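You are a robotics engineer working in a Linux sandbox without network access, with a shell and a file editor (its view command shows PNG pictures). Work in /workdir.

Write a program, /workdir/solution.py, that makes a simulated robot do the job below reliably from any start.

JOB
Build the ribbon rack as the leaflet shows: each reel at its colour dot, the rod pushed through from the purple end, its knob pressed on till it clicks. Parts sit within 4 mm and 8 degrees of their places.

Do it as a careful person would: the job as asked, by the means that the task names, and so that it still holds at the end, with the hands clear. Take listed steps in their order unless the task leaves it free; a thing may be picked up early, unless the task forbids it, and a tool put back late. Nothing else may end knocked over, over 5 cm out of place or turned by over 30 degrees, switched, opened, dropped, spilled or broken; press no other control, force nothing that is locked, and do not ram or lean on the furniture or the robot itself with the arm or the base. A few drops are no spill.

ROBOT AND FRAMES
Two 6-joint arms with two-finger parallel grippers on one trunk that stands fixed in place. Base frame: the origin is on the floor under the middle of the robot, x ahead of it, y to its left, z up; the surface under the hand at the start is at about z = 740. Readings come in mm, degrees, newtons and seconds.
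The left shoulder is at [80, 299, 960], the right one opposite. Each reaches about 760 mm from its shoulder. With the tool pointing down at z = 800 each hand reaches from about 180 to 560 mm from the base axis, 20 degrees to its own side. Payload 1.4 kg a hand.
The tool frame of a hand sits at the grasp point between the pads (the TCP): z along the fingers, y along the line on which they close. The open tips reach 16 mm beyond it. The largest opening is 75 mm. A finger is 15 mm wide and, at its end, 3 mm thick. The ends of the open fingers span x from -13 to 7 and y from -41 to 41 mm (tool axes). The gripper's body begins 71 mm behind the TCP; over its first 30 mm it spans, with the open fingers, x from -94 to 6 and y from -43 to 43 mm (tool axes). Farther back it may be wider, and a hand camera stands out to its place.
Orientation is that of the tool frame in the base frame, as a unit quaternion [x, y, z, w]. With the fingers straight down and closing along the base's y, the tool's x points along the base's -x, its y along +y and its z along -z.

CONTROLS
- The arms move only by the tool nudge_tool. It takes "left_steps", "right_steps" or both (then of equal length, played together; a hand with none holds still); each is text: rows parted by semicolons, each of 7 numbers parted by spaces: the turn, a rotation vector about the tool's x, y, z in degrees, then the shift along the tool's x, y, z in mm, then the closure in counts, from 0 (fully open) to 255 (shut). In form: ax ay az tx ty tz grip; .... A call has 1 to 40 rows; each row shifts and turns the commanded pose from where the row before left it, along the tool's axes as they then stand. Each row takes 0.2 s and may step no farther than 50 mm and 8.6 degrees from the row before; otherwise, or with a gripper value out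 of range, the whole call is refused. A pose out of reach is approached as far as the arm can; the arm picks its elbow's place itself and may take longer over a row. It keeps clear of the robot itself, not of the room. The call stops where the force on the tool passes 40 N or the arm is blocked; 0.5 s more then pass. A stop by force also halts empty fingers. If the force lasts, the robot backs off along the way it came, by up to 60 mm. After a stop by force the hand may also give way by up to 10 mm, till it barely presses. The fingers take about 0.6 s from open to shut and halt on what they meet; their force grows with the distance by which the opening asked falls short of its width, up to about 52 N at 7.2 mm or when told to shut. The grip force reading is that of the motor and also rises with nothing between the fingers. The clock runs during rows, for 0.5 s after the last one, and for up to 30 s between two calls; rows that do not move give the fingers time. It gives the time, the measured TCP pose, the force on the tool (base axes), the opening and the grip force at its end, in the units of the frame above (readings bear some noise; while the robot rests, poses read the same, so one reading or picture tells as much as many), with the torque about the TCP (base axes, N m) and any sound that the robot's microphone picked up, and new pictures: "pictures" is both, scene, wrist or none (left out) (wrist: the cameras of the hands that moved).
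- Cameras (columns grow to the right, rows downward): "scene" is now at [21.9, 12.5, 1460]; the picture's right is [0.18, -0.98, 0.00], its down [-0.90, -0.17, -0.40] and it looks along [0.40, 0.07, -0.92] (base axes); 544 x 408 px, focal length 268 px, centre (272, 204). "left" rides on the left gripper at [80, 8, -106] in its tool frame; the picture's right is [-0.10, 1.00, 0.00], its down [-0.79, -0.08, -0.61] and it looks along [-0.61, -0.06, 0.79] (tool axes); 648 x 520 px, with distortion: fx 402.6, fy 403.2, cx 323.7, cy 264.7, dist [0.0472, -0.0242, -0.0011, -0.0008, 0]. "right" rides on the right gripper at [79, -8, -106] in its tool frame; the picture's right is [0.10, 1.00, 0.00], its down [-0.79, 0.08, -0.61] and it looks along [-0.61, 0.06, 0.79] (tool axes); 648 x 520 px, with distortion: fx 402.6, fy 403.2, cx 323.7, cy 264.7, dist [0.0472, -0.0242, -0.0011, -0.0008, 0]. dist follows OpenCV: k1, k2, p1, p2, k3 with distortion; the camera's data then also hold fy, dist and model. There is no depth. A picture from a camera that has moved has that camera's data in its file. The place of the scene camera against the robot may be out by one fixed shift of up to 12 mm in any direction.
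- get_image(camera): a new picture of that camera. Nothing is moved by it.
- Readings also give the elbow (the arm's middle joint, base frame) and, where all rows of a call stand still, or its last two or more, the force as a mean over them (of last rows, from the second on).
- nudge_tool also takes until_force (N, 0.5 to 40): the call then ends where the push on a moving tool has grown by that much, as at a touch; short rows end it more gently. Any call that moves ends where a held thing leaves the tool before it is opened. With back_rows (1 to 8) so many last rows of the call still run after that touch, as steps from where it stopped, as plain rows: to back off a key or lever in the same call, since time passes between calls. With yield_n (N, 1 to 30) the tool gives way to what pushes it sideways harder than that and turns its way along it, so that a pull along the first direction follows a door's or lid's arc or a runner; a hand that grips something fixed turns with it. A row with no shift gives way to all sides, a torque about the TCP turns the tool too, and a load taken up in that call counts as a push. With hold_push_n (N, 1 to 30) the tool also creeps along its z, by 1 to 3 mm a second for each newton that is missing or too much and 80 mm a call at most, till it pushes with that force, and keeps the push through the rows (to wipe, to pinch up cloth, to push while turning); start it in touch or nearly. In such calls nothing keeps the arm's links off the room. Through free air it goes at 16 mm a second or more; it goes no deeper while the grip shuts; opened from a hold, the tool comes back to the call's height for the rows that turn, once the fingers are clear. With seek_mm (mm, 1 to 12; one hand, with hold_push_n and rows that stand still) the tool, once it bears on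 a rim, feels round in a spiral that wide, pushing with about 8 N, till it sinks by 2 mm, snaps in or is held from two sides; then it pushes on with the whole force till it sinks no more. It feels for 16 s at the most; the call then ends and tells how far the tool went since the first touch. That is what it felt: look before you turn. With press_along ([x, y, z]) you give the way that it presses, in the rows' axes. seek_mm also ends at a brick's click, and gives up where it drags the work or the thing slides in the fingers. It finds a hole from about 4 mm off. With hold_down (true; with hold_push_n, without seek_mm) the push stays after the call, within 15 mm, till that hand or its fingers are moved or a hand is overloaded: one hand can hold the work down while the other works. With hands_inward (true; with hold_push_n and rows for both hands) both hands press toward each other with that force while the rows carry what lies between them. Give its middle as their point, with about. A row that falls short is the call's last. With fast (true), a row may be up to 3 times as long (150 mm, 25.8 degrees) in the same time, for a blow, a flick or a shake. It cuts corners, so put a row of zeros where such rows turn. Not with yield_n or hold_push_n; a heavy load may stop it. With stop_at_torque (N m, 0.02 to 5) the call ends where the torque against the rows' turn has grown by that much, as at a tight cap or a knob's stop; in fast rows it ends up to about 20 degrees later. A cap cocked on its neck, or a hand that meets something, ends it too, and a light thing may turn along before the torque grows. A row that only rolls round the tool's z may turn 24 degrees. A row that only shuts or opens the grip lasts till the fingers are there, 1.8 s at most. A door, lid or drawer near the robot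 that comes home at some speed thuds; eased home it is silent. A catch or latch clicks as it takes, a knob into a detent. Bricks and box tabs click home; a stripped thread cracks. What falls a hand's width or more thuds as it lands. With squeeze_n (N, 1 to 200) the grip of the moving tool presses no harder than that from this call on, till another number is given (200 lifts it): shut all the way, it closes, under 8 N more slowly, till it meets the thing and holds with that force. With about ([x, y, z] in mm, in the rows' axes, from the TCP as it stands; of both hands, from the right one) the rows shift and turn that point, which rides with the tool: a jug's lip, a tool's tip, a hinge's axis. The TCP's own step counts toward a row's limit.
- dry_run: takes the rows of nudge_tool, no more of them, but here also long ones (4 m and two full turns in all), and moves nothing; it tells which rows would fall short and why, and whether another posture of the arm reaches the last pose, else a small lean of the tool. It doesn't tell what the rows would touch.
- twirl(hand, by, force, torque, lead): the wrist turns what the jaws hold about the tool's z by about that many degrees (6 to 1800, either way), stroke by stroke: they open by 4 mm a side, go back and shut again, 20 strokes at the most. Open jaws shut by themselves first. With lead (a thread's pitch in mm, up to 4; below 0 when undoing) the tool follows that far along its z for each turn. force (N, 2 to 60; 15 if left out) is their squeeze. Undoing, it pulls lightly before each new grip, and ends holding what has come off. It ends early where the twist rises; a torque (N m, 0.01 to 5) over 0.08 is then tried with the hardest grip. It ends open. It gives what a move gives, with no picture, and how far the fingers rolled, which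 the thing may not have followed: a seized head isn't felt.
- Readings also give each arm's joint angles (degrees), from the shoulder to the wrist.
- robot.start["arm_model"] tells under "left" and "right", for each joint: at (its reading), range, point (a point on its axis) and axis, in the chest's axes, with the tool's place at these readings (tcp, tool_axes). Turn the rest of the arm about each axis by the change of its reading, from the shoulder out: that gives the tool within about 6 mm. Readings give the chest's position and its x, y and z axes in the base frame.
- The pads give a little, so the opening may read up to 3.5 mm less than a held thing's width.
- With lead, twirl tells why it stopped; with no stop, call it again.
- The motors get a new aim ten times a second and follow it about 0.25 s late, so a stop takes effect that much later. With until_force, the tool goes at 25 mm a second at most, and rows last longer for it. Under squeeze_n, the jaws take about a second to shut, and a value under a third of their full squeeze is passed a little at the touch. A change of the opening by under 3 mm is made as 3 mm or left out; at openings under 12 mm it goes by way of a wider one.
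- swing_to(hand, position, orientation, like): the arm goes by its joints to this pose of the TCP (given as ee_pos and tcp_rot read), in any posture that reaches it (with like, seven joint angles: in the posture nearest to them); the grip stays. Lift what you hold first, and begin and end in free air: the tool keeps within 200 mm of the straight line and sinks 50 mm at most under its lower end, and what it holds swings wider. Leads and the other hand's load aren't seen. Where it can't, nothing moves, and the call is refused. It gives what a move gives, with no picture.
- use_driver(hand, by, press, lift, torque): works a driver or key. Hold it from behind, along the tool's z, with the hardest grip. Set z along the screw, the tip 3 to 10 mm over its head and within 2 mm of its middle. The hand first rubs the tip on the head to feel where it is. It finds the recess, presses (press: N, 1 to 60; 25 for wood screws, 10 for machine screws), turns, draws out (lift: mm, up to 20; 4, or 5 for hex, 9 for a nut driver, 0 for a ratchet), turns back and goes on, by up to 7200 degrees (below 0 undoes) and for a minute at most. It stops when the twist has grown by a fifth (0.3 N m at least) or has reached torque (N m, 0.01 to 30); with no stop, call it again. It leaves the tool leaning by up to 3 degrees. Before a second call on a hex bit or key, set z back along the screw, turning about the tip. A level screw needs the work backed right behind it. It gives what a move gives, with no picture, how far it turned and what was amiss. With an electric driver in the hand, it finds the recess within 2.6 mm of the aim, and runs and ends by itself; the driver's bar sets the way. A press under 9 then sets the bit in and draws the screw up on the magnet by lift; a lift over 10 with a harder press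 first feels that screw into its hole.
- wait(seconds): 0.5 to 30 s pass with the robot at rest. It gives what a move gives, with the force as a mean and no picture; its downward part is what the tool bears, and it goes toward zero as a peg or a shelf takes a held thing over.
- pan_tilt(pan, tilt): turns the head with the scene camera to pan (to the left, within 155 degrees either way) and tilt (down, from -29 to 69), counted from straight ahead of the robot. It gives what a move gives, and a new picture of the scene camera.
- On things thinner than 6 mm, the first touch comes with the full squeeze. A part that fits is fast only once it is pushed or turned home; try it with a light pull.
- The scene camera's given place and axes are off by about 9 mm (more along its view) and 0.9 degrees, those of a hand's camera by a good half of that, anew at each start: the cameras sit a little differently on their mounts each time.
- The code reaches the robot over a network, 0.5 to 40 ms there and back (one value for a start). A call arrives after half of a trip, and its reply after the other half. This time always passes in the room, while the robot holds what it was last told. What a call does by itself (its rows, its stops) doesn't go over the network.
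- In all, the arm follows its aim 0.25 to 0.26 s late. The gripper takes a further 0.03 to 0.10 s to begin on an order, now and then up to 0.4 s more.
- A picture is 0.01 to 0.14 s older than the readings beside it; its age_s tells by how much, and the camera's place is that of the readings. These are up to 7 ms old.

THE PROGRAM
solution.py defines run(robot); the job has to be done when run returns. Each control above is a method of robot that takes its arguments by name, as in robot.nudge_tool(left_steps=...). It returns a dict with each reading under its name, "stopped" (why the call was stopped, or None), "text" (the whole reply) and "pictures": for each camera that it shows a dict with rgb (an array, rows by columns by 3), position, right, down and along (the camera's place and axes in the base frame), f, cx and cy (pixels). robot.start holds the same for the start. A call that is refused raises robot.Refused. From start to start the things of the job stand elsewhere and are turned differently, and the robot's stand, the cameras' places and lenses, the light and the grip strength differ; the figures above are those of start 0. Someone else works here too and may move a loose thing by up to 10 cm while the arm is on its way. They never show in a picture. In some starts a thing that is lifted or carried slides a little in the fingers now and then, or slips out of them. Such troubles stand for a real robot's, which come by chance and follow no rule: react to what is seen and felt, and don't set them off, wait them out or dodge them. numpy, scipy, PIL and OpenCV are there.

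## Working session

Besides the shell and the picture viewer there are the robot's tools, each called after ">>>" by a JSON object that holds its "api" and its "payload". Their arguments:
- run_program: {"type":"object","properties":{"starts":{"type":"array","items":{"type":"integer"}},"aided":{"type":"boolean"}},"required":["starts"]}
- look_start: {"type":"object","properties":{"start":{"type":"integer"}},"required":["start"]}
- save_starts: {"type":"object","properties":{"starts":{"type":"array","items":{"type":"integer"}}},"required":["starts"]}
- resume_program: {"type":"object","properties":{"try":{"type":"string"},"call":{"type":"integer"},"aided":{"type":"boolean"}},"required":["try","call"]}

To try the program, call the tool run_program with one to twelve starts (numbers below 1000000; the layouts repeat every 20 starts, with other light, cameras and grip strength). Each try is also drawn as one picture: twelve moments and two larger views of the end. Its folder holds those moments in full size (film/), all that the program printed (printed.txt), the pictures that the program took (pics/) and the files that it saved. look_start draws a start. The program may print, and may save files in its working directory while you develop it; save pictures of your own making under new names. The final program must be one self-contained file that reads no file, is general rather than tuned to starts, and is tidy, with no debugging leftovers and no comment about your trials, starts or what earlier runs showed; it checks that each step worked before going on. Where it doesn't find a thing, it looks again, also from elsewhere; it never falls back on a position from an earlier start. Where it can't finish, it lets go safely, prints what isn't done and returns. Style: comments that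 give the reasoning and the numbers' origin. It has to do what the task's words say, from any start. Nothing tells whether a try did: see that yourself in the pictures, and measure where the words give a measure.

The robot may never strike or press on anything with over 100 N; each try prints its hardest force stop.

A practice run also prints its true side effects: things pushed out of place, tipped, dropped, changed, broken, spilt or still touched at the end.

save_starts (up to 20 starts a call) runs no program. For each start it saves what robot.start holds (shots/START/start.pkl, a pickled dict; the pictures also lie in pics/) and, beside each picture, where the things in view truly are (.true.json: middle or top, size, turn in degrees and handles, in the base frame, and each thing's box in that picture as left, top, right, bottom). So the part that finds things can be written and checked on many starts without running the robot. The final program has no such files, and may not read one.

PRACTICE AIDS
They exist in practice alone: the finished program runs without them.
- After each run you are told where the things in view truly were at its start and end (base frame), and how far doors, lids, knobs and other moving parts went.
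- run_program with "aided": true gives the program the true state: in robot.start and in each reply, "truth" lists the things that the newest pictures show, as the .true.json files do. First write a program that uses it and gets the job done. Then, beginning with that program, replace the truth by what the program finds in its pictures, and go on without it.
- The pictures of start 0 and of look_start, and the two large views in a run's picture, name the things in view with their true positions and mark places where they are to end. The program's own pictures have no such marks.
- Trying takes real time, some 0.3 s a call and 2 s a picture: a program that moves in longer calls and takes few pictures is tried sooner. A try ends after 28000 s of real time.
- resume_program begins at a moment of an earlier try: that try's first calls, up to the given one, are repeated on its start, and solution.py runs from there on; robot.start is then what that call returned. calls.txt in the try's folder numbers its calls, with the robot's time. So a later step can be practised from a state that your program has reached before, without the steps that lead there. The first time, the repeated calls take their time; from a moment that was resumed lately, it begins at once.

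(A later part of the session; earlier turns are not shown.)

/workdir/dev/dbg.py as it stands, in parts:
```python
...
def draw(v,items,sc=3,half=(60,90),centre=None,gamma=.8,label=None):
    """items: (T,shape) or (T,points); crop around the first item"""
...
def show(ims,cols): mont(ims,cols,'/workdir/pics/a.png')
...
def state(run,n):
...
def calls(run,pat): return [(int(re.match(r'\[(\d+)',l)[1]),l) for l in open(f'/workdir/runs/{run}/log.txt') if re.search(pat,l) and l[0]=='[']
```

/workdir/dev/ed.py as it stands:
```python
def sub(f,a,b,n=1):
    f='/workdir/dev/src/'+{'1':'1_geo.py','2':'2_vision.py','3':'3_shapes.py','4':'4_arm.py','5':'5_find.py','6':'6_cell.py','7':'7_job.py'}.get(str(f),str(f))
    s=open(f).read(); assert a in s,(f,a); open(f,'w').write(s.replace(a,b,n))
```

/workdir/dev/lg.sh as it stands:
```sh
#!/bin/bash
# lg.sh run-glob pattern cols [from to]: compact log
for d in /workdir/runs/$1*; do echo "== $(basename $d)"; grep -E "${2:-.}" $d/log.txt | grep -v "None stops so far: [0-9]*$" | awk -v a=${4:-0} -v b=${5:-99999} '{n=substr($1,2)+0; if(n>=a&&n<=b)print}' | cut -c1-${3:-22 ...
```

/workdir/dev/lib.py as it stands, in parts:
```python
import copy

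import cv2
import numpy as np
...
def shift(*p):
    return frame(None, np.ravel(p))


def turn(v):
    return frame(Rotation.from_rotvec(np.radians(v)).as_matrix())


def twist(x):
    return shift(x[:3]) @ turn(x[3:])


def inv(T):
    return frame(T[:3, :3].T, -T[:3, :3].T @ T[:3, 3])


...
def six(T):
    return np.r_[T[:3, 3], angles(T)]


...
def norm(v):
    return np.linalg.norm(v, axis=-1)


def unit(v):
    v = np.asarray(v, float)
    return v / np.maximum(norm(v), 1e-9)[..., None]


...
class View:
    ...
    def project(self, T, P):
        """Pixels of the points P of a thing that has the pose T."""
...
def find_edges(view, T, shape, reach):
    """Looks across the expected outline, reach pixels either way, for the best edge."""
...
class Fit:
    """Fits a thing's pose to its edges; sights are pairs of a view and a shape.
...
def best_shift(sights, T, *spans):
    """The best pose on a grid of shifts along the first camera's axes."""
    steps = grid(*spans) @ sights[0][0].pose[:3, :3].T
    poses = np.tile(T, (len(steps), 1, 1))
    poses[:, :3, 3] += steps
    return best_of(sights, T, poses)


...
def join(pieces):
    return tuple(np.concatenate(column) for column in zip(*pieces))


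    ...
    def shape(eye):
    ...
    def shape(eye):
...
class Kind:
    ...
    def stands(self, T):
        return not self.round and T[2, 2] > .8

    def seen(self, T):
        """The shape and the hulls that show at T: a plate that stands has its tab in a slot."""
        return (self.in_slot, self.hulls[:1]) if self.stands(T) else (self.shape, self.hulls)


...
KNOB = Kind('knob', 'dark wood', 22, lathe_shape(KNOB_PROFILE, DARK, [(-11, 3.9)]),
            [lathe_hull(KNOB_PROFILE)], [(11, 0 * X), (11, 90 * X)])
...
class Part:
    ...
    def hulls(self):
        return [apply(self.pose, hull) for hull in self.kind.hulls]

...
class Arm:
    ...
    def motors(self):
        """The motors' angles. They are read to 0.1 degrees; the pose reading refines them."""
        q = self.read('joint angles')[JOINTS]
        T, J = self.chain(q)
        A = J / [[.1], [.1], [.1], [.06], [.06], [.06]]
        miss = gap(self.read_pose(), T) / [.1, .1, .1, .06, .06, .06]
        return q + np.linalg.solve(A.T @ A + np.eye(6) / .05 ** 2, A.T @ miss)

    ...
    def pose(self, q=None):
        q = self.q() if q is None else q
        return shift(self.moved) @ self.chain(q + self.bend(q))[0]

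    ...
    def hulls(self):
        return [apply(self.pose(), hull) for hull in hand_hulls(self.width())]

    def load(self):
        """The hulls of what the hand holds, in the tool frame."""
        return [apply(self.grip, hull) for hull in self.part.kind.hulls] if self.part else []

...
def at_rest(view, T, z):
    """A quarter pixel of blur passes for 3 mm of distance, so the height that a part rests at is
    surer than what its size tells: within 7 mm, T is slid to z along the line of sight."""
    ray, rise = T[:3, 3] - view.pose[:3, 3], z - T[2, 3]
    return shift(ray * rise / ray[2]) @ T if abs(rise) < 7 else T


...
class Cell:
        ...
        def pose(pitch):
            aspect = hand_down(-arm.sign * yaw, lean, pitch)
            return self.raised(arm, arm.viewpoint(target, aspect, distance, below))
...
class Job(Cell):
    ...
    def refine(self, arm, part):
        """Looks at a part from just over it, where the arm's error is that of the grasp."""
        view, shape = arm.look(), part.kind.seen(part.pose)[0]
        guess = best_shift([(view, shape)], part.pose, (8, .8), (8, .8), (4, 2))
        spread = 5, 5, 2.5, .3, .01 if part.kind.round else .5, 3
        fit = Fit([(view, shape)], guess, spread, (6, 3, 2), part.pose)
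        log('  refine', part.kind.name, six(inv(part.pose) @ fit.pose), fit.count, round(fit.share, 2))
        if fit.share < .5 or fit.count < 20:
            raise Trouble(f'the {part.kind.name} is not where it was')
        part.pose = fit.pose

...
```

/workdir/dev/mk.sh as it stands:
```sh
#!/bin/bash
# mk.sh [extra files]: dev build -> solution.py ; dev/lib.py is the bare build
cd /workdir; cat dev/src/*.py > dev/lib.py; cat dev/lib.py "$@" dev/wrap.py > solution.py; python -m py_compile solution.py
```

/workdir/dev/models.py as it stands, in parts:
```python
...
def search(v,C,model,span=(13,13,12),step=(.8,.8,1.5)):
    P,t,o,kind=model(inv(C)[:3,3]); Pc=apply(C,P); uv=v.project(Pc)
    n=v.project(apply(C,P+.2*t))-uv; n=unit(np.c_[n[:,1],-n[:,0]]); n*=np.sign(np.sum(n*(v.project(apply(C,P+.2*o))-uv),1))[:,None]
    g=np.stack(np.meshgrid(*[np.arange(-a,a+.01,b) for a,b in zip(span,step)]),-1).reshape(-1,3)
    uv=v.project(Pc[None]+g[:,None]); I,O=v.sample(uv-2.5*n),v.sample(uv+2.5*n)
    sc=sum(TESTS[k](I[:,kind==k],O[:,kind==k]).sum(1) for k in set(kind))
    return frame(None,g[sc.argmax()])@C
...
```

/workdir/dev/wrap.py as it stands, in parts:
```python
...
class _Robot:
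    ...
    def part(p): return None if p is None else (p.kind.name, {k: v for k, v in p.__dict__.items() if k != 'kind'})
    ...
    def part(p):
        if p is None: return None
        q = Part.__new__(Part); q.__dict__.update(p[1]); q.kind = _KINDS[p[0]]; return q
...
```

```bash
cd /workdir; cat dev/src/3_shapes.py dev/src/5_find.py
```

```text
# ---------------------------------------------------------------- shapes
# A shape maps the eye's place to outline points, their directions, outward sides and kinds.

def line(a, b, outward, kind, step=2.5, trim=1.):
    a, b = np.array(a, float), np.array(b, float)
    length = norm(b - a) - 2 * trim
    n = max(1, round(length / step))
    P = a + np.outer(trim + (np.arange(n) + .5) * length / n, unit(b - a))
    return P, np.tile(unit(b - a), (n, 1)), np.tile(outward, (n, 1)), np.full(n, kind)


def arc(centre, r, kind, n=16, start=0., end=2 * np.pi, up=Z):
    a = start + (np.arange(n) + .5) * (end - start) / n
    outward = np.outer(np.cos(a), X) + np.outer(np.sin(a), up)
    along = np.outer(-np.sin(a), X) + np.outer(np.cos(a), up)
    return centre + r * outward, along, outward, np.full(n, kind)


def join(pieces):
    return tuple(np.concatenate(column) for column in zip(*pieces))


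BASE_HEIGHT = 17.5
BOARD_Z = 748.
PITCH = 31.05
AXIS_X, AXIS_Z = 4.1, 28.
SLOT_Y = (80.63, 46.57, 15.52, -15.52, -46.57, -80.63)
SLOT_WIDTH = (12.8, 6.8, 6.8, 6.8, 6.8, 12.8)
DOT_X = -33.36
DOT_Y = {'red': 2 * PITCH, 'yellow': PITCH, 'green': 0., 'blue': -PITCH, 'purple': -2 * PITCH}


def base_shape(eye):
    corners = np.array([[1, 1, 0], [1, -1, 0], [-1, -1, 0], [-1, 1, 0]]) * [43.77, 100, 0]
    pieces = []
    for a, b in zip(corners, np.roll(corners, -1, 0)):
        outward = unit(a + b)
        down = Z * ((eye - a) @ outward > 0)   # a side that shows ends at its lower edge
        pieces.append(line(a - BASE_HEIGHT * down, b - BASE_HEIGHT * down, outward - down, WOOD, 5))
    for y, width in zip(SLOT_Y, SLOT_WIDTH):
        for s in (1, -1):
            side, end = y + s * width / 2, AXIS_X + s * 15.5
            pieces.append(line([AXIS_X - 15.5, side, -.14], [AXIS_X + 15.5, side, -.14], s * Y, SLOT, 3))
            pieces.append(line([end, y - width / 2, -.14], [end, y + width / 2, -.14], s * X, SLOT, 2))
    return join(pieces + [arc(np.array([DOT_X, y, .26]), 6.84, DOT, up=Y) for y in DOT_Y.values()])


def finger_shape(opening):
    pieces = []
    for s in (1, -1):
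        def at(x, y, z):
            return x, s * (opening / 2 + y), z
        pieces += [line(at(6.5, 2.73, 13.95), at(6.5, 7.32, -12.1), s * Y, FINGER, 2),
                   line(at(6.5, 7.32, -12.1), at(6.5, 21.03, -45), s * Y, FINGER, 2),
                   line(at(-6.49, 0, 13.26), at(-17.21, 0, 1.44), -s * Y, FINGER, 2),
                   line(at(-17.21, 0, 1.44), at(-45.45, 1.88, -30), -s * Y, FINGER, 3),
                   line(at(6.5, .7, 14.71), at(6.5, 2.3, 14.71), Z, FINGER, .4, 0)]
    return lambda eye: join(pieces)


def hand_hulls(opening):
    """Convex pieces of the gripper in the tool frame."""
    finger = np.array([[7, 0, 16], [7, 2.7, 16], [-6.5, 0, 14], [-17.2, 0, 1.4],
                       [6.5, 7.3, -12.1], [6.5, 0, -12.1], [-29, .8, -12.1], [-29, 7.3, -12.1]])
    root = np.array([[6.5, 26, -56], [6.5, 26, -72], [6.5, 1.9, -72], [-80, 3, -72], [-45.4, 1.9, -30]])
    hulls = [(h + [0, opening / 2, 0]) * [1, s, 1]
             for s in (1, -1) for h in (finger, np.r_[finger[4:], root])]
    return hulls + [np.array([[x, y, z] for x in (6.5, -94) for y in (-60, 60) for z in (-66, -101)])]


def silhouette(edges, inside, eye):
    """The edge points that have the thing on one side of their line of sight and air on the other."""
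    P, along, _, kinds = edges
    ray = unit(P - eye)
    n = unit(np.cross(ray, along))

    def hits(aside):
        return inside((P + aside * n)[:, None] + np.arange(-60, 60, .6)[:, None] * ray[:, None]).any(1)

    plus, minus = hits(-.4) & ~hits(.12), hits(.4) & ~hits(-.12)
    on = plus | minus
    return P[on], along[on], np.where(plus[:, None], n, -n)[on], kinds[on]


def plate_shape(thickness, hole, kind, tab):
    top = [(12.5 * np.cos(a), 27.5 + 12.5 * np.sin(a)) for a in np.radians(np.linspace(20, 90, 8))]
    profile = [(15, -tab), (15, 0)] * (tab > 0) + [(23, 0)] + top
    widths, heights = np.array(profile).T
    pieces = []
    for s in (1, -1):
        for y in -thickness / 2, thickness / 2:
            for (x0, z0), (x1, z1) in zip([(0, -tab)] + profile, profile):
                pieces.append(line([s * x0, y, z0], [s * x1, y, z1], Z, kind, 2, .5))
        for x, z in [(15, -tab)] * (tab > 0) + [(23, 0)]:
            pieces.append(line([s * x, -thickness / 2, z], [s * x, thickness / 2, z], Z, kind, 1.3))
    edges = join(pieces)

    def inside(Q):
        return (abs(Q[..., 1]) < thickness / 2) & (abs(Q[..., 0]) < np.interp(Q[..., 2], heights, widths, 0, 0))

    def shape(eye):
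        out = [silhouette(edges, inside, eye)]
        if not tab:     # where the sight grazes the rounded top; in the fingers that lies in the dark
            to_eye = eye[[0, 2]] - [0, 27.5]
            a = np.arctan2(*to_eye[::-1]) + np.sign(eye[0]) * np.arccos(12.5 / max(13, norm(to_eye)))
            crest = np.array([12.5 * np.cos(a), 0, 27.5 + 12.5 * np.sin(a)])
            out.append(silhouette(line(crest - thickness / 2 * Y, crest + thickness / 2 * Y, Z, kind, 1), inside, eye))
        if abs(eye[1]) > .5 * norm(eye):
            out.append(arc(AXIS_Z * Z + np.sign(eye[1]) * thickness / 2 * Y, hole, HOLE))
        return join(out)
    return shape


def lathe_shape(profile, kind, holes=()):
    """A thing turned about its y axis; profile lists (y, radius)."""
    ys, radii = np.array(profile, float).T

    def inside(Q):
        return np.hypot(Q[..., 0], Q[..., 2]) < np.interp(Q[..., 1], ys, radii, 0, 0)

    def shape(eye):
        away, azimuth = np.hypot(eye[0], eye[2]), np.arctan2(eye[2], eye[0])
        pieces = [arc(y * Y, r, kind, int(12 + 1.5 * r), azimuth, azimuth + 2 * np.pi)
                  for y, r in profile]
        for (y0, r0), (y1, r1) in zip(profile, profile[1:]):
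            if y1 - y0 > 2:
                half = np.arccos(np.clip((r0 + (r1 - r0) / (y1 - y0) * (eye[1] - y0)) / away, -1, 1))
                for a in (azimuth + half, azimuth - half):
                    o = np.array([np.cos(a), 0, np.sin(a)])
                    pieces.append(line(r0 * o + y0 * Y, r1 * o + y1 * Y, o, kind, 2 + (y1 - y0) / 80, .5))
        P, *_, kinds = edges = silhouette(join(pieces), inside, eye)
        kinds[np.hypot(P[:, 0], P[:, 2]) < 4.1] = PALE      # only the rod's shaft is so thin
        return join([edges] + [arc(y * Y, r, HOLE) for y, r in holes
                               if (eye[1] - y) * np.sign(y) > .35 * norm(eye)])
    return shape


REEL_PROFILE = [(-11, 27), (-9.7, 27), (-9.69, 25.5), (9.69, 25.5), (9.7, 27), (11, 27)]
KNOB_PROFILE = [(-11, 10.2), (-10.4, 11), (7.6, 11), (11, 5.2)]
ROD_PROFILE = [(-104, 4.5), (-100.4, 10.8), (-86, 10.8), (-82.5, 7.8), (-82.49, 4), (92, 4),
               (92.8, 3), (102.6, 3), (104, 1.9)]


def rim(radius, y, z=0., n=20):
    a = 2 * np.pi * np.arange(n) / n
    return np.c_[radius * np.cos(a), np.full(n, y), z + radius * np.sin(a)]


def placed(shape, T):
    """The shape, set at T."""
    def moved(eye):
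        P, along, outward, kind = shape(apply(inv(T), eye))
        return apply(T, P), along @ T[:3, :3].T, outward @ T[:3, :3].T, kind
    return moved


class Kind:
    """A kind of part. In its own frame y is the rod's direction and z is up. width is what the
    fingers span, hulls are its convex pieces and rests the ways in which it may lie on the board."""

    def __init__(self, name, colour, width, shape, hulls, rests, in_slot=None):
        self.name, self.colour, self.width, self.shape, self.hulls = name, colour, width, shape, hulls
        self.rests = [shift(0, 0, BOARD_Z + height) @ turn(tilt) for height, tilt in rests]
        self.round, self.in_slot = in_slot is None, in_slot

    def stands(self, T):
        return not self.round and T[2, 2] > .8

    def seen(self, T):
        """The shape and the hulls that show at T: a plate that stands has its tab in a slot."""
        return (self.in_slot, self.hulls[:1]) if self.stands(T) else (self.shape, self.hulls)


TAB = 14.


def plate_kind(name, colour, thickness, hole, wood):
    faces = -thickness / 2, thickness / 2
    body = np.vstack([np.r_[rim(12.5, y, 27.5), [[23, y, 0], [-23, y, 0]]] for y in faces])
    tab = np.array([[x, y, z] for x in (-15, 15) for y in faces for z in (0, -TAB)])
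    # In its holder, 16 mm high; cocked there after a slip; flat on the board.
    rests = [(16, 0 * X), (20, 15 * Y), (20, -15 * Y), (thickness / 2, 90 * X)]
    return Kind(name, colour, thickness, plate_shape(thickness, hole, wood, TAB - .8), [body, tab], rests,
                plate_shape(thickness, hole, wood, 0))


def lathe_hull(profile):
    return np.vstack([rim(r, y) for y, r in profile])


END_PLATE = plate_kind('end plate', 'dark wood', 12, 4.6, DARK)
DIVIDER = plate_kind('divider', 'pale wood', 6, 5.6, PALE)
REELS = {colour: Kind(f'{colour} reel', colour, 22, lathe_shape(REEL_PROFILE, REEL, [(-11, 8), (11, 8)]),
                      [lathe_hull(REEL_PROFILE[::5])], [(28, 0 * X), (11, 90 * X)]) for colour in DOT_Y}
ROD = Kind('rod', 'wood', 21.6, lathe_shape(ROD_PROFILE, DARK),
           [lathe_hull(ROD_PROFILE[:4]), lathe_hull(ROD_PROFILE[4:])], [(18, 0 * X), (7, -2.4 * X)])
KNOB = Kind('knob', 'dark wood', 22, lathe_shape(KNOB_PROFILE, DARK, [(-11, 3.9)]),
            [lathe_hull(KNOB_PROFILE)], [(11, 0 * X), (11, 90 * X)])
KINDS = END_PLATE, DIVIDER, *REELS.values(), ROD, KNOB


class Part:
    def __init__(self, kind, pose):
        self.kind, self.pose = kind, pose

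    def hulls(self):
        return [apply(self.pose, hull) for hull in self.kind.hulls]

    def middle(self):
        corners = np.vstack(self.hulls())
        return (corners.min(0) + corners.max(0)) / 2


# ---------------------------------------------------------------- finding things

def grown(mask, pixels):
    return cv2.dilate(mask, np.ones((2 * pixels + 1,) * 2, np.uint8))


def middle_of(mask):
    m = cv2.moments(mask)
    return np.array([m['m10'], m['m01']]) / max(m['m00'], 1)


def blobs(view, colours):
    """Patches of these colours. Each limit lies about midway between the colours that it parts;
    as (redness, yellowness) they are: mat (0, .15), pale wood (.25, .45), dark wood (.45, .3),
    red (1.6, -.1), yellow (.3, 2), green (-.95, .65), blue (-.45, -.75), purple (.7, -.9)."""
    rgb = cv2.GaussianBlur(view.rgb, (0, 0), .8)
    r, y = redness(rgb), yellowness(rgb)
    masks = {'red': (r > .7) & (abs(y) < .35), 'yellow': y > 1, 'green': (r < -.3) & (y > .15),
             'blue': (y < -.3) & (r < 0), 'purple': (y < -.35) & (r > .15),
             'wood': (woodiness(rgb) > .7) & (y > .12)}
    for colour in colours:
        mask = cv2.morphologyEx(masks[colour].astype(np.uint8), cv2.MORPH_OPEN, np.ones((3, 3), np.uint8))
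        for contour in cv2.findContours(mask, cv2.RETR_EXTERNAL, cv2.CHAIN_APPROX_SIMPLE)[0]:
            if cv2.contourArea(contour) > 15:
                yield colour, cv2.drawContours(np.zeros_like(mask), [contour], 0, 1, cv2.FILLED)


def lay_over(view, blob, kind, rest):
    """The part at rest in this way, set and turned to cover the blob best, and their overlap (0 to 1)."""
    middle, hulls = middle_of(blob), kind.seen(rest)[1]
    centre = np.vstack(hulls).mean(0)
    z = apply(rest, centre)[2]
    spot = view.at_height(middle, z)[0]

    def overlap(yaw):
        T = turn(yaw * Z) @ rest
        T = shift(spot - apply(T, centre)) @ T
        T = shift(spot - view.at_height(middle_of(view.paint(hulls, T)), z)[0]) @ T
        mask = view.paint(hulls, T)
        return cv2.countNonZero(mask & blob) / cv2.countNonZero(mask | blob), yaw, T

    yaws = range(0, 360, 20)
    if kind is ROD:       # so thin a thing overlaps only when it lies along the blob
        along = cv2.fitLine(cv2.findNonZero(blob), cv2.DIST_L2, 0, .01, .01)[:2, 0]
        way = view.at_height(middle + 9 * along, z)[0] - spot
        yaws = np.degrees(np.arctan2(-way[0], way[1])) + np.array([0, 180])
    _, yaw, _ = max(map(overlap, yaws))
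    share, _, T = max(overlap(yaw + more) for more in range(-12, 13, 3))
    return share, Part(kind, T)


def sightings(view, kinds):
    """For each blob that lies on the mat and shows as a whole, the parts that it may be, best first."""
    edge = grown(1 - view.free, 2)
    edge[[0, -1]] = edge[:, [0, -1]] = 1
    for colour, blob in blobs(view, {kind.colour.split()[-1] for kind in kinds}):
        around, inside = view.rgb[grown(blob, 9) > grown(blob, 4)], view.rgb[blob > 0]
        # The mat is greener than the leaflet, whose drawings look much like the parts.
        on_mat = np.mean((yellowness(around) - redness(around) > .1) & (redness(around) < .05)) > .35
        if len(inside) < 150 or (blob & edge).any() or not on_mat:
            continue
        shade = 'pale ' if np.median(yellowness(inside) - redness(inside)) > .04 else 'dark '
        laid = [lay_over(view, blob, kind, rest) for kind in kinds for rest in kind.rests
                if kind.colour in (colour, shade + colour)]
        parts = [part for share, part in sorted(laid, key=lambda each: -each[0]) if share > .6]
        if parts:
            yield parts


def at_rest(view, T, z):
    """A quarter pixel of blur passes for 3 mm of distance, so the height that a part rests at is
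    surer than what its size tells: within 7 mm, T is slid to z along the line of sight."""
    ray, rise = T[:3, 3] - view.pose[:3, 3], z - T[2, 3]
    return shift(ray * rise / ray[2]) @ T if abs(rise) < 7 else T


def make_out(views, kind, near):
    """The part of this kind that these close views show near a point, or None. Each guess is fitted
    in one view and then has to hold in all, but for the shift that the arm's own error explains."""
    guesses = [(view, part.pose) for view in views for parts in sightings(view, [kind]) for part in parts
               if norm(part.middle() - near) < 25]
    if kind is KNOB:      # its two ends differ too little for the blob to tell
        guesses += [(view, T @ turn(180 * Z)) for view, T in guesses]
    best, score = None, .55
    for view, rest in guesses:
        shape = kind.seen(rest)[0]
        spin = .01 if kind.round else 2
        T = Fit([(view, shape)], rest, (4, 4, 4, 1, spin, 6), (6, 3, 2)).pose
        fits = [Fit([(other, shape)], T, (2, 2, 2, .5, spin / 4, 1), (6, 3, 2)) for other in views]
        share = sum(fit.count for fit in fits) / max(30, sum(fit.shown for fit in fits))
        log('    guess', kind.name, round(share, 2), [fit.count for fit in fits], six(T))
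        if share > score:
            poses = [at_rest(other, fit.pose, rest[2, 3]) for other, fit in zip(views, fits)]
            best, score = Part(kind, between(poses[0], poses[-1], .5)), share
    return best


def bases_from_dots(view):
    """Rough poses of the base, one for each row of dots in the right order and at the right pitch."""
    dots = []
    for colour, blob in blobs(view, DOT_Y):
        uv = middle_of(blob)
        p, du, dv = view.at_height(uv + np.array([[0, 0], [1, 0], [0, 1]]), BOARD_Z + BASE_HEIGHT)
        if 50 < blob.sum() * abs(np.cross(du - p, dv - p)[2]) < 300:     # a dot covers 150 mm2
            dots.append((DOT_Y[colour], uv, p))
    rows = {}
    for y1, _, p1 in dots:
        for y2, _, p2 in dots:
            if y2 < y1 and abs(norm(p1 - p2) / (y1 - y2) - 1) < .25:
                way = (p1 - p2) / (y1 - y2)
                row = tuple(i for i, (y, _, p) in enumerate(dots) if norm(p2 + way * (y - y2) - p) < 6)
                rows[row] = frame(np.array([np.cross(unit(way), Z), unit(way), Z]).T, p2 - way * y2)
    for row in sorted(rows, key=len, reverse=True)[:3]:
        T = rows[row] @ shift(-DOT_X * X)
        P, uv = [[DOT_X, dots[i][0], 0] for i in row], [dots[i][1] for i in row]
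        x = least_squares(lambda x: np.r_[(view.project(T @ twist(x), P) - uv).ravel(),
                                          x / [15, 15, 15, 2, 2, 5]], np.zeros(6), loss='soft_l1').x
        yield T @ twist(x)


def bare_base(view):
    """The pose of the empty base, wherever it is in the view, or None."""
    for guess in bases_from_dots(view):
        fit = Fit([(view, base_shape)], guess, (20, 20, 20, 5, 5, 5), (20, 12, 6, 3, 2))
        if fit.share > .6 and fit.count > 150 and fit.pose[2, 2] > .96:
            return fit.pose
    return None
```

```bash
cd /workdir; dev/lg.sh 022_start42 "." 170 276 300 | grep -v "base \["; dev/lg.sh 022_start42 "saw|guess|found|T new" 130 690 765
```

```text
== 022_start42
[278] T new rack divider [513. 132. 780.] -90.0 0
[278] left divider [0.58 0.26 0.32 -0.17 0.01 -0.16] 57 0.73
[284] guess divider 0.65 [59, 41] [446.77 -122.59 761.75 -1.52 -0.1 -173.43]
[284] guess divider 0.37 [34, 23] [442.82 -125.54 768.26 -0.82 14.75 5.87]
[284] guess divider 0.36 [36, 19] [442.81 -125.61 768.32 -22.29 -1.25 -172.62]
[284] guess divider 0.31 [22, 24] [445.31 -117.41 768.04 20.69 4.92 -158.7]
[284] guess divider 0.34 [24, 26] [445.31 -117.42 768.04 3.5 -14.7 19.94]
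[284] found divider [-79.49 -207.18 1.17 -1.45 -0.41 -173.36]
[284] PLATE 2 4 right 35
[287] refine divider [1.24 1.88 0.59 0.03 0. -2.97] 29 0.37
[287] TROUBLE the divider is not where it was
[300] guess divider 0.96 [71, 74] [543. -177.21 764.7 -0.06 -0.85 -179.28]
[300] guess divider 0.33 [30, 21] [538.87 -178.95 768. 0.08 14.66 6.87]
[300] guess divider 0.34 [31, 21] [538.87 -178.95 768. -22.12 0.12 -171.73]
[300] guess divider 0.94 [66, 74] [542.36 -176.02 764.36 0.62 -0.03 179.38]
[300] guess divider 0.74 [39, 85] [535. -176.23 766.15 -0.4 14.98 -1.21]
[300] guess divider 0.74 [39, 85] [535. -176.23 766.15 23.3 0.62 177.27]
[300] found divider [16.89 -258.76 -2.8 -0.25 -0.71 -179.14]
[300] PLATE 2 4 right 35
== 022_start42
[690] T new ribbon reel [513. 149. 794.] 0.0 90
[700] saw yellow reel [13.58 8.43 11.7 -0.24 -0.16 -13.14]
[700] saw knob [132.56 158.76 -5.71 -0.26 -0.13 0.86]
[702] saw knob [132.16 161.04 -5.72 -0.25 -0.13 -2.14]
[704] saw yellow reel [19.14 31.6 11.61 -0.21 0.39 177.85]
[706] saw rod [124.76 -22.49 2.08 -0.25 -0.13 -0.07]
[706] saw knob [125.05 156.57 -5.71 -0.27 -0.1 12.86]
[714] saw blue reel [19.65 -4.13 11.77 0.1 -0.38 -156.14]
[719] saw yellow reel [15.92 0.64 11.74 -0.22 -0.18 -25.14]
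[721] saw knob [138.03 157.37 -5.69 -0.26 -0.11 6.86]
[725] saw yellow reel [14.4 20.65 11.64 -0.21 0.38 174.85]
[725] saw blue reel [16.88 -49.08 11.96 -0.23 -0.16 -16.14]
[725] saw purple reel [15.83 -84.01 12.11 -0.23 -0.17 -19.14]
[725] saw knob [133.65 158.66 -5.7 -0.26 -0.13 0.86]
[727] saw knob [128.02 162.76 -5.73 -0.25 -0.13 -2.14]
[729] saw rod [81.76 -4.23 1.91 -0.25 -0.13 -0.34]
[729] saw knob [83.06 159.4 -5.82 0.13 -0.39 -162.14]
[737] saw blue reel [31.65 -17.42 11.85 0.16 -0.39 -170.14]
[739] saw yellow reel [21.01 48.41 11.53 0.13 -0.39 -162.14]
[739] saw red reel [20.49 86.43 11.36 0.11 -0.39 -159.14]
[739] saw blue reel [22.79 -18.93 11.84 0.16 -0.39 -170.14]
[739] saw knob [137.59 156.02 -5.68 0.17 -0.4 -173.14]
[741] saw rod [132.75 -30.21 2.14 -0.26 -0.13 0.56]
[751] saw end plate [537.45 205.7 -10. 84. -37.77 -37.41]
[761] saw rod [134.23 -23.83 -0.07 -0.07 -0.17 0.6]
[761] saw knob [132.64 159.03 -7.28 -0.07 -0.17 4.]
```

```bash
cd /workdir; dev/v.py 022_start42 4 .7 281 284 287 706 708 710 729 731 733 743 745 761; dev/py <<'P'
V=load('022_start42')
print([n for n in V if 700<n<770])
for n in (706,708,710,727,729,741): print(n,six(V[n].pose), state('022_start42',n).right.motors(), state('022_start42',n).left.motors())
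P
```

```text
[702, 704, 706, 709, 711, 714, 716, 719, 721, 723, 725, 727, 729, 732, 734, 737, 739, 741, 743, 745, 747, 749, 751, 759, 761, 764, 767]
706 [ 403.13   82.87 1025.49   96.47   87.14   49.82] [-20.63   1.38 114.63  67.31  91.41 -21.4 ] [ 27.21  51.01  36.75  78.04 100.58  28.26]Traceback (most recent call last):
  File "/tmp/_p.py", line 5, in <module>
    for n in (706,708,710,727,729,741): print(n,six(V[n].pose), state('022_start42',n).right.motors(), state('022_start42',n).left.motors())
                                                    ~^^^
KeyError: 708
```

View /workdir/pics/a.png

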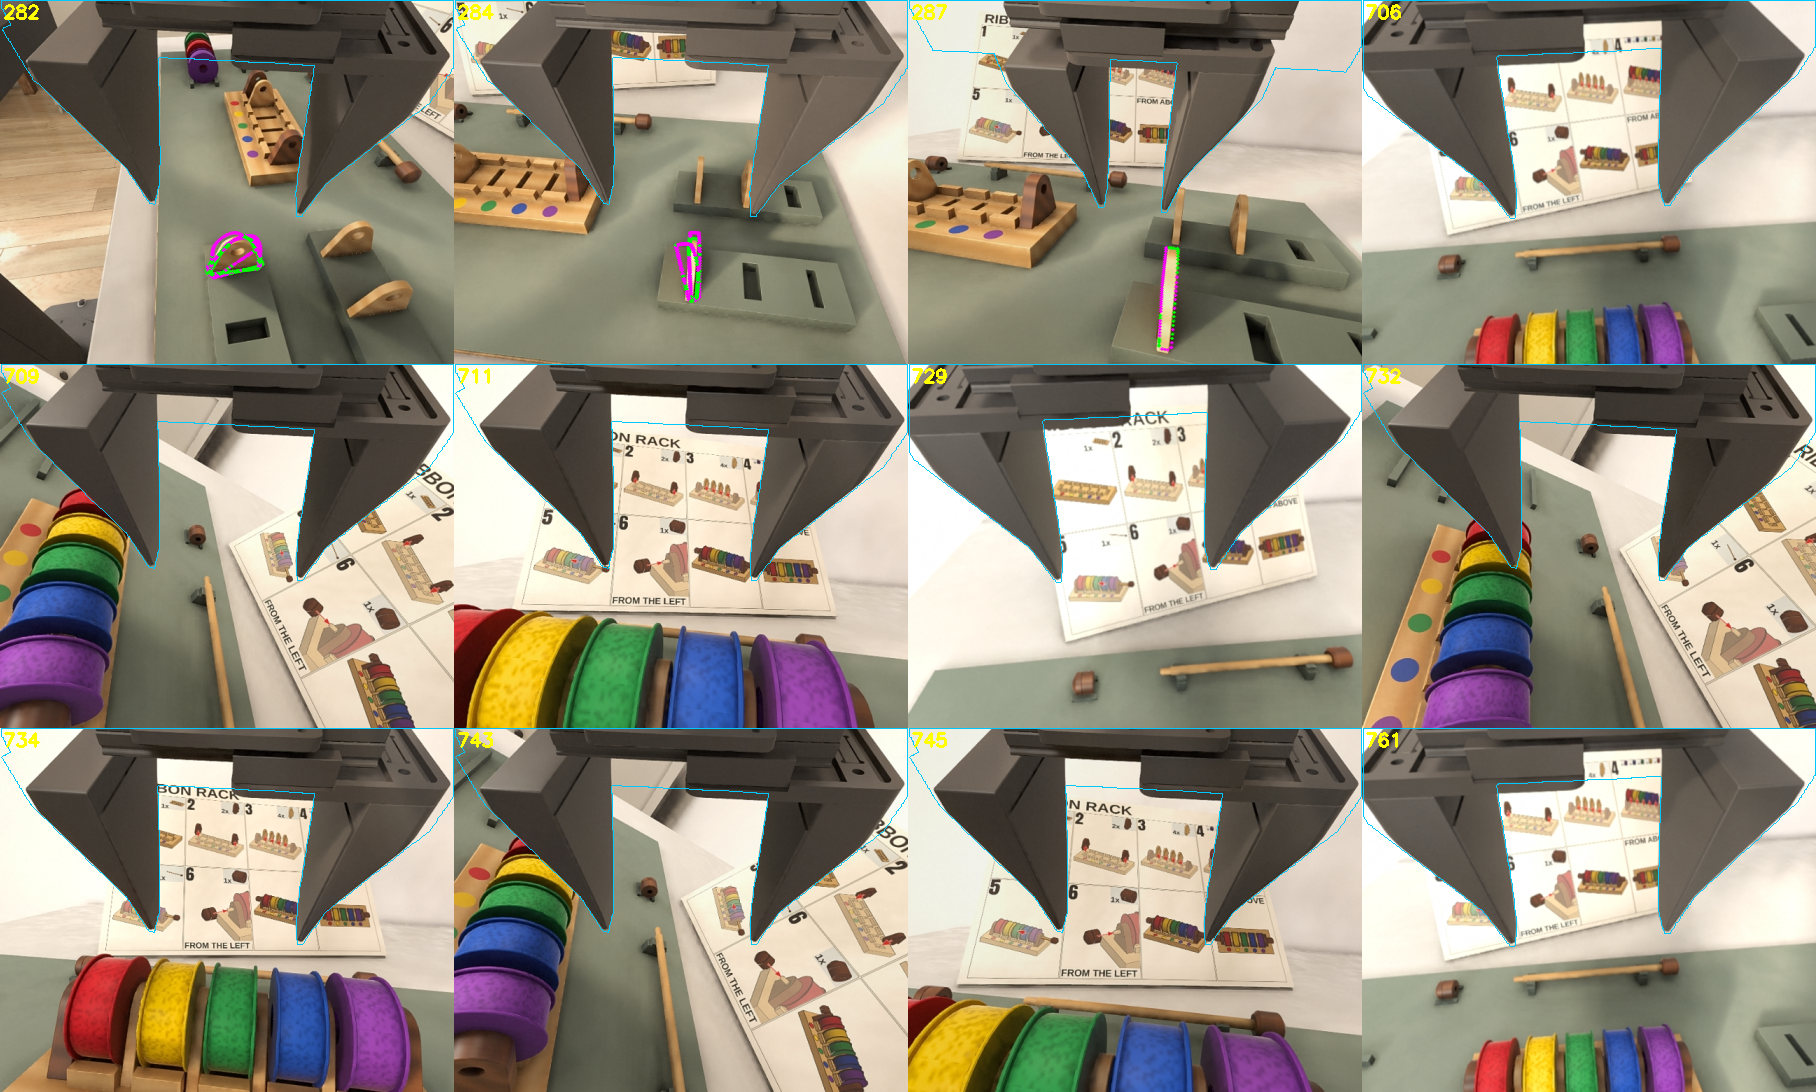

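```bash
cd /workdir; cp -r dev/src dev/src_ctx5; python - <<'P'
import sys; sys.path.insert(0,'dev')
from ed import sub
sub(1,"import copy\n","import copy\nimport re\n")
# lower outline of things on the board is confused with their shadow
sub(3,'''class Kind:''','''def upper(shape, T):
    """The shape at T without its lower outline, which on the board merges with its shadow."""
    def part_of(eye):
        edges = shape(eye)
        return tuple(column[edges[2] @ T[2, :3] > -.45] for column in edges)
    return part_of


class Kind:''')
sub(3,'''        return (self.in_slot, self.hulls[:1]) if self.stands(T) else (self.shape, self.hulls)''',
'''        if self.stands(T):
            return self.in_slot, self.hulls[:1]
        return upper(self.shape, T) if self is KNOB else self.shape, self.hulls''')
sub(7,'''        view, shape = arm.look(), part.kind.seen(part.pose)[0]
        guess = best_shift([(view, shape)], part.pose, (8, .8), (8, .8), (4, 2))
        spread = 5, 5, 2.5, .3, .01 if part.kind.round else .5, 3
        fit = Fit([(view, shape)], guess, spread, (6, 3, 2), part.pose)
''','''        sights, fits = [(arm.look(), part.kind.seen(part.pose)[0])], []
        spread = 5, 5, 3, .3, .01 if part.kind.round else .5, 3
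        for yaw in 0, -5, 5:
            if not any(fit.share > .85 for fit in fits):
                guess = best_shift(sights, part.pose @ turn(yaw * Z), (8, .8), (8, .8), (6, 2))
                fits.append(Fit(sights, guess, spread, (6, 3, 2), part.pose))
        fit = max(fits, key=lambda fit: fit.count)
''')
P
dev/mk.sh; dev/py <<'P'
ims=[]
import glob,os
for run in sorted(os.path.basename(d) for d in glob.glob('runs/02[0-2]_*')):
    try: cs=calls(run,'refine knob')
    except Exception: continue
    if not cs: continue
    V=load(run)
    for n,l in cs[:1]:
        v=V[n]
        old=v.marks[-1][2]
        d=np.array([float(x) for x in re.search(r'knob \[(.*?)\]',l)[1].split()])
        prior=old@inv(twist(d))
        class A:
            def look(s): return v
        p=Part(KNOB,prior); LOG.clear()
        try: Job.refine(None,A(),p)
        except Trouble as e: print(e)
        print(run,l.strip()[-62:],'->',LOG[-1][2:])
        ims.append(draw(v,[(p.pose,KNOB.shape)],3,(45,50),label=run[-2:]))
show(ims,6)
P
```

```text
020_start23 .35  0.01 -0.    0.89] 40 0.93 [0.16 1.34 0.72 0.3  0.01 1.3 ] -> (array([ 4.31,  1.03,  0.44,  0.  ,  0.  , -0.24]), 29, 0.88)
020_start26 .36  0.01 -0.    0.64] 36 0.78 [0.17 1.28 0.83 0.3  0.01 1.42] -> (array([-1.  ,  0.61, -2.66,  0.  ,  0.  , -0.98]), 30, 0.83)
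020_start36 4.69  0.01  0.   -0.16] 46 1.0 [0.15 1.16 0.83 0.3  0.01 1.18] -> (array([-1.2 ,  0.36, -4.08,  0.  ,  0.  , -0.19]), 34, 0.94)
021_start24 1]   refine knob [-1.02 -3.58 -1.8   0.01 -0.    1.2 ] 43 0.93 -> (array([-1.01, -2.98, -1.58,  0.01, -0.  ,  1.24]), 35, 0.95)
021_start37 4]   refine knob [-1.49 -3.25 -0.7   0.01  0.    0.95] 43 0.93 -> (array([-1.51, -3.3 , -0.74,  0.01, -0.  ,  1.  ]), 36, 0.97)
022_start31 09]   refine knob [-0.31  1.67 -4.16  0.    0.   -0.58] 23 0.5 -> (array([-0.42,  2.34, -5.6 ,  0.01,  0.  ,  0.32]), 28, 0.78)
022_start42 4]   refine knob [-2.15  1.24 -1.92 -0.    0.   -0.23] 24 0.52 -> (array([-2.03,  3.19, -2.8 ,  0.  ,  0.  ,  0.51]), 23, 0.62)
022_start43 3]   refine knob [ 2.62 -2.83 -0.94  0.01 -0.   -0.04] 43 0.93 -> (array([ 2.62, -2.47, -0.83,  0.  , -0.  , -0.01]), 34, 0.94)
022_start44 7]   refine knob [ 0.13 -2.82 -4.01  0.02 -0.    0.3 ] 30 0.65 -> (array([ 0.08, -0.06, -2.77,  0.01, -0.  ,  1.25]), 29, 0.78)
022_start45 19]   refine knob [ 0.53 -3.35 -4.17  0.02 -0.    0.05] 46 1.0 -> (array([ 0.78, -0.65, -3.11,  0.  ,  0.  , -0.12]), 32, 0.86)
022_start52 9]   refine knob [-0.84 -1.19 -3.68  0.01 -0.    1.8 ] 31 0.67 -> (array([-0.85,  1.27, -3.32,  0.  ,  0.  ,  1.31]), 29, 0.81)
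```

View /workdir/pics/a.png

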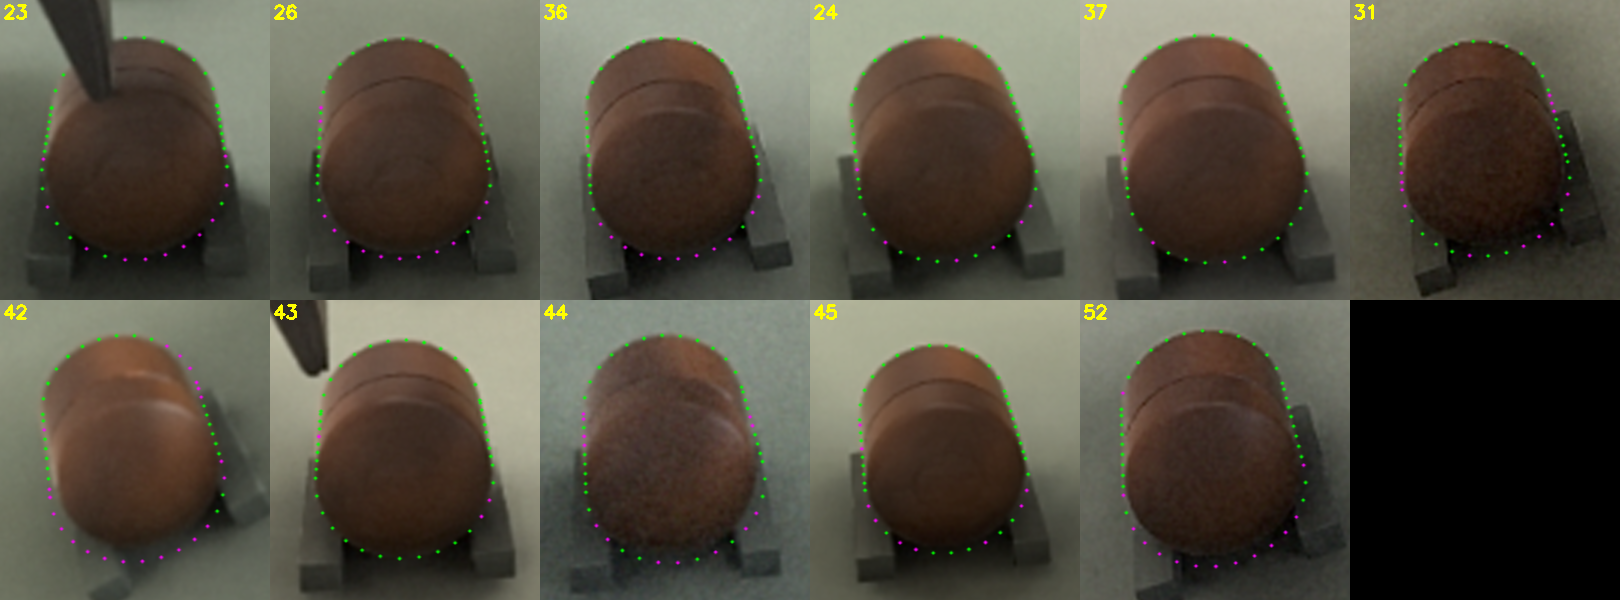

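```bash
cd /workdir; dev/py <<'P'
ims=[]
import glob,os
for run in sorted(os.path.basename(d) for d in glob.glob('runs/02[0-2]_*')):
    try: cs=calls(run,'refine knob')
    except Exception: continue
    if not cs: continue
    V=load(run)
    for n,l in cs[:1]:
        v=V[n]
        old=v.marks[-1][2]
        d=np.array([float(x) for x in re.search(r'knob \[(.*?)\]',l)[1].split()])
        prior=old@inv(twist(d))
        ray=unit(prior[:3,3]-v.pose[:3,3]); S=[(v,KNOB.shape)]; res=[]
        for dep in (-8,-4,0,4,8,12,16):
            g=best_shift(S,shift(ray*dep)@prior,(8,.8),(8,.8),(0,1))
            f=Fit(S,g,(5,5,5,.3,.01,3),(4,3,2)); res.append(f)
        f=max(res,key=lambda f:f.count)
        print(run[-2:],d[:3],[ (r.count,round((r.pose[:3,3]-prior[:3,3])@ray)) for r in res],six(inv(prior)@f.pose), 'dist',norm(prior[:3,3]-v.pose[:3,3]).round())
        ims.append(draw(v,[(f.pose,KNOB.shape)],3,(45,50),label=run[-2:]))
show(ims,6)
P
python - <<'P'
import json,glob
for s in (2,5,11):
    for f in glob.glob(f'/workdir/shots/{s}/pics/*scene*.true.json'):
        d=json.load(open(f)); d=d if isinstance(d,list) else d.get('things',d)
        print(s,[ (t.get('size')) for t in d if 'knob' in t['name']])
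P
```

```text
23 [ 4.13 -1.57 -0.35] [(32, -2), (39, 1), (38, 2), (34, 3), (35, 4), (40, 5), (29, 13)] [ 3.94 -4.82 -2.06 -0.01  0.   -0.62] dist 154.0
26 [-1.36 -1.08 -3.36] [(30, -3), (38, 3), (40, 4), (44, 5), (45, 6), (42, 8), (42, 8)] [-1.37 -3.6  -5.   -0.01 -0.   -0.7 ] dist 167.0
36 [-1.31 -1.07 -4.69] [(35, 2), (45, 4), (44, 5), (44, 5), (44, 6), (45, 6), (41, 8)] [-1.34 -1.63 -5.13  0.01  0.   -0.16] dist 169.0
24 [-1.02 -3.58 -1.8 ] [(31, -2), (44, 4), (43, 4), (43, 5), (46, 6), (46, 6), (43, 7)] [-1.14 -4.94 -2.54  0.    0.    1.31] dist 158.0
37 [-1.49 -3.25 -0.7 ] [(30, -2), (42, 3), (43, 3), (44, 4), (44, 4), (45, 5), (40, 7)] [-1.61 -4.62 -1.48 -0.    0.    0.83] dist 157.0
31 [-0.31  1.67 -4.16] [(33, 0), (35, 3), (40, 5), (44, 9), (44, 11), (41, 12), (34, 16)] [-0.7  -4.52 -9.12  0.01 -0.    0.96] dist 172.0
42 [-2.15  1.24 -1.92] [(18, -5), (27, 0), (29, 4), (33, 8), (40, 11), (39, 12), (37, 13)] [-2.87 -6.84 -8.66  0.01 -0.    3.07] dist 168.0
43 [ 2.62 -2.83 -0.94] [(27, -2), (43, 3), (44, 3), (44, 3), (44, 4), (44, 4), (41, 6)] [ 2.62 -2.93 -0.99  0.01 -0.   -0.06] dist 158.0
44 [ 0.13 -2.82 -4.01] [(26, -2), (32, 1), (42, 7), (44, 8), (45, 9), (45, 9), (41, 10)] [ 0.16 -6.33 -6.03 -0.   -0.   -1.12] dist 160.0
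45 [ 0.53 -3.35 -4.17] [(32, 1), (46, 6), (46, 6), (46, 7), (45, 7), (46, 8), (46, 8)] [ 0.48 -3.86 -4.56  0.01 -0.    0.11] dist 173.0
52 [-0.84 -1.19 -3.68] [(31, -1), (36, 2), (43, 6), (44, 8), (44, 9), (44, 9), (43, 11)] [-1.01 -5.46 -7.11  0.   -0.   -0.3 ] dist 160.0
2 []
5 [[22.0, 22.0, 22.0]]
11 [[22.0, 22.0, 22.0]]
```

View /workdir/pics/a.png

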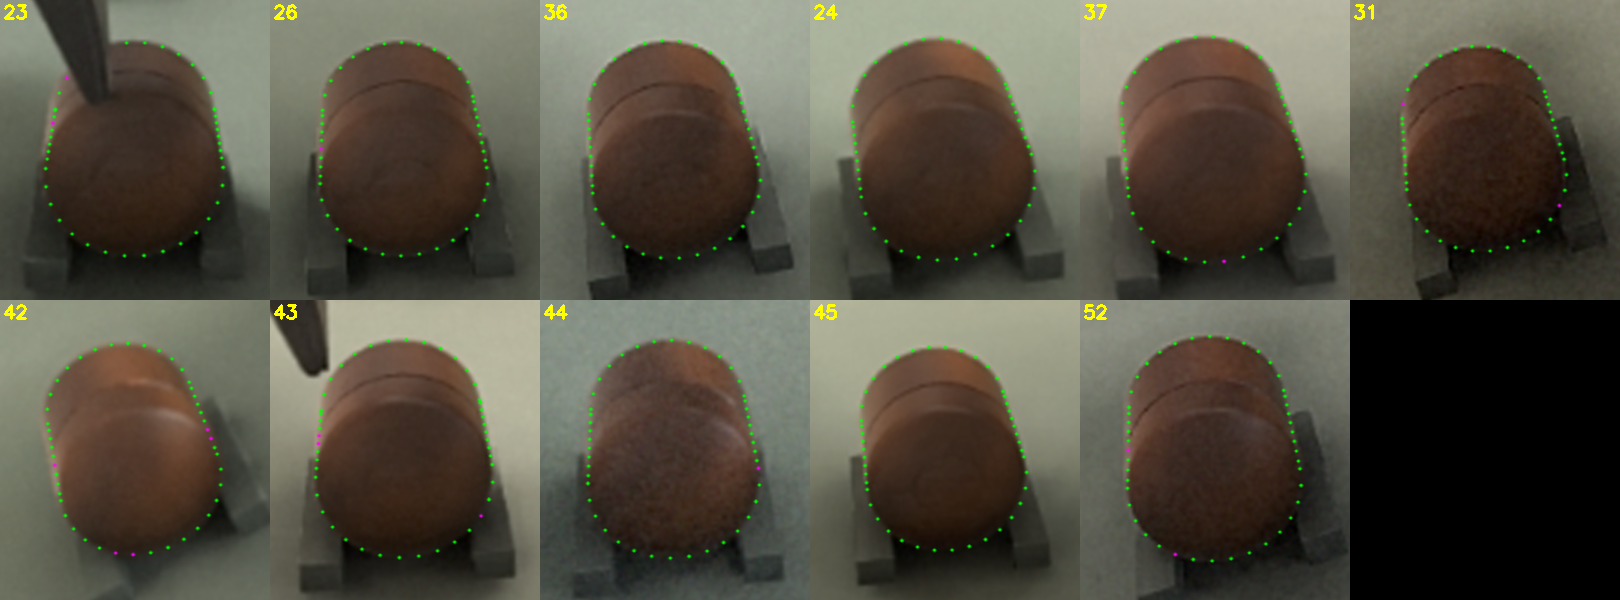

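```bash
cd /workdir; dev/py <<'P'
import glob,os
for run in sorted(os.path.basename(d) for d in glob.glob('runs/02[1-2]_*')):
    try: cs=calls(run,'found knob')
    except Exception: continue
    if not cs: continue
    V=load(run); n,l=cs[0]; j=state(run,n-1)
    T=j.base@twist(np.array([float(x) for x in re.search(r'knob \[(.*?)\]',l)[1].split()]))
    out=[]
    for m in [k for k in V if k<=n][-2:]:
        v=V[m]; ray=unit(T[:3,3]-v.pose[:3,3]); S=[(v,KNOB.shape)]; res=[]
        for dep in (-8,0,8,16,24):
            g=best_shift(S,shift(ray*dep)@T,(5,.8),(5,.8),(0,1))
            res.append(Fit(S,g,(30,30,30,.3,.01,3),(4,3,2,2)))
        f=max(res,key=lambda f:f.count); d=norm(T[:3,3]-v.pose[:3,3]); e=(f.pose[:3,3]-T[:3,3])@ray
        out.append(f'd {d:.0f} depth {e:+.1f} px/side {402*11*(1/d-1/(d+e)):+.2f} ({f.count}/{f.shown})')
    n,l=calls(run,'refine knob')[0]; v=V[n]; old=v.marks[-1][2]
    T=old@inv(twist(np.array([float(x) for x in re.search(r'knob \[(.*?)\]',l)[1].split()])))
    ray=unit(T[:3,3]-v.pose[:3,3]); S=[(v,KNOB.shape)]; res=[]
    for dep in (0,8,16):
        g=best_shift(S,shift(ray*dep)@T,(8,.8),(8,.8),(0,1))
        res.append(Fit(S,g,(30,30,30,.3,.01,3),(4,3,2,2)))
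    f=max(res,key=lambda f:f.count); d=norm(T[:3,3]-v.pose[:3,3]); e=(f.pose[:3,3]-T[:3,3])@ray
    print(run[-2:],' | '.join(out),f'|| refine depth {e:+.1f} px/side {402*11*(1/d-1/(d+e)):+.2f}', (f.pose[:3,3]-T[:3,3]-e*ray))
P
```

```text
24 d 245 depth +10.5 px/side +0.74 (59/61) | d 242 depth +11.0 px/side +0.79 (47/52) || refine depth +5.2 px/side +0.89 [-0.82 -0.18  0.41]
37 d 243 depth +1.9 px/side +0.14 (56/61) | d 244 depth +6.1 px/side +0.45 (49/54) || refine depth +3.7 px/side +0.65 [-1.33 -0.59  1.04]
31 d 242 depth +15.6 px/side +1.11 (59/61) | d 240 depth +14.3 px/side +1.03 (50/52) || refine depth +12.2 px/side +1.71 [ 0.87  2.83 -4.6 ]
42 d 239 depth +9.9 px/side +0.74 (55/61) | d 237 depth +13.6 px/side +1.01 (47/57) || refine depth +11.1 px/side +1.63 [-0.71  2.07 -3.45]
43 d 242 depth +10.9 px/side +0.79 (59/61) | d 241 depth +7.4 px/side +0.55 (50/59) || refine depth +3.3 px/side +0.57 [ 2.71 -0.21  0.44]
44 d 241 depth +5.5 px/side +0.41 (60/61) | d 238 depth +9.0 px/side +0.68 (45/50) || refine depth +8.5 px/side +1.39 [ 0.34  0.94 -1.52]
45 d 240 depth +13.2 px/side +0.96 (60/61) | d 240 depth +10.2 px/side +0.75 (49/54) || refine depth +6.9 px/side +0.98 [ 0.88  0.91 -1.64]
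52 d 239 depth +12.6 px/side +0.92 (63/63) | d 241 depth +10.3 px/side +0.75 (49/52) || refine depth +8.8 px/side +1.44 [-0.23  1.61 -2.55]
```

```bash
cd /workdir; dev/py <<'P'
import glob,os
D=[]
for run in sorted(os.path.basename(d) for d in glob.glob('runs/02[1-2]_*')):
    try: cs=calls(run,'found knob')
    except Exception: continue
    if not cs: continue
    V=load(run); n,l=cs[0]; j=state(run,n-1)
    T=j.base@twist(np.array([float(x) for x in re.search(r'knob \[(.*?)\]',l)[1].split()]))
    T=shift(0,0,759-T[2,3])@T
    for m in [k for k in V if k<=n][-2:]:
        v=V[m]; S=[(v,KNOB.shape)]
        f=Fit(S,best_shift(S,T,(5,.8),(5,.8),(0,1)),(5,5,5,.3,.01,3),(4,3,2,2))
        D.append((run[-2:],v,at_rest(v,f.pose,759) if abs(f.pose[2,3]-759)<7 else shift((f.pose[:3,3]-v.pose[:3,3])*(759-f.pose[2,3])/(f.pose[2,3]-v.pose[2,3]))@f.pose))
# residuals by place on the profile
R={}
ims=[]
for s,v,T in D:
    P,e,n,w=find_edges(v,T,KNOB.shape,3); uv=v.project(T,P); r=np.sum((e-uv)*n,1)*norm(T[:3,3]-v.pose[:3,3])/402
    for p,x,ww in zip(P,r,w):
        if ww>.3 and np.hypot(p[0],p[2])>4.5: R.setdefault(round(p[1]/3)*3 if -10.3<p[1]<7.5 else round(p[1],1),[]).append(x)
    if len(ims)<8: ims.append(draw(v,[(T,KNOB.shape)],6,(28,30),label=s))
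for k in sorted(R): print(k,len(R[k]),np.median(R[k]).round(2))
show(ims,4)
P
```

```text
-11.0 188 -0.33
-10.4 126 -0.36
-9 32 -0.43
-6 64 -0.42
-3 32 -0.42
0 32 -0.33
3 64 -0.33
6 32 -0.37
7.6 114 -0.59
8.3 32 -0.63
9.3 32 -0.41
10.3 32 -0.35
11.0 144 -0.22
```

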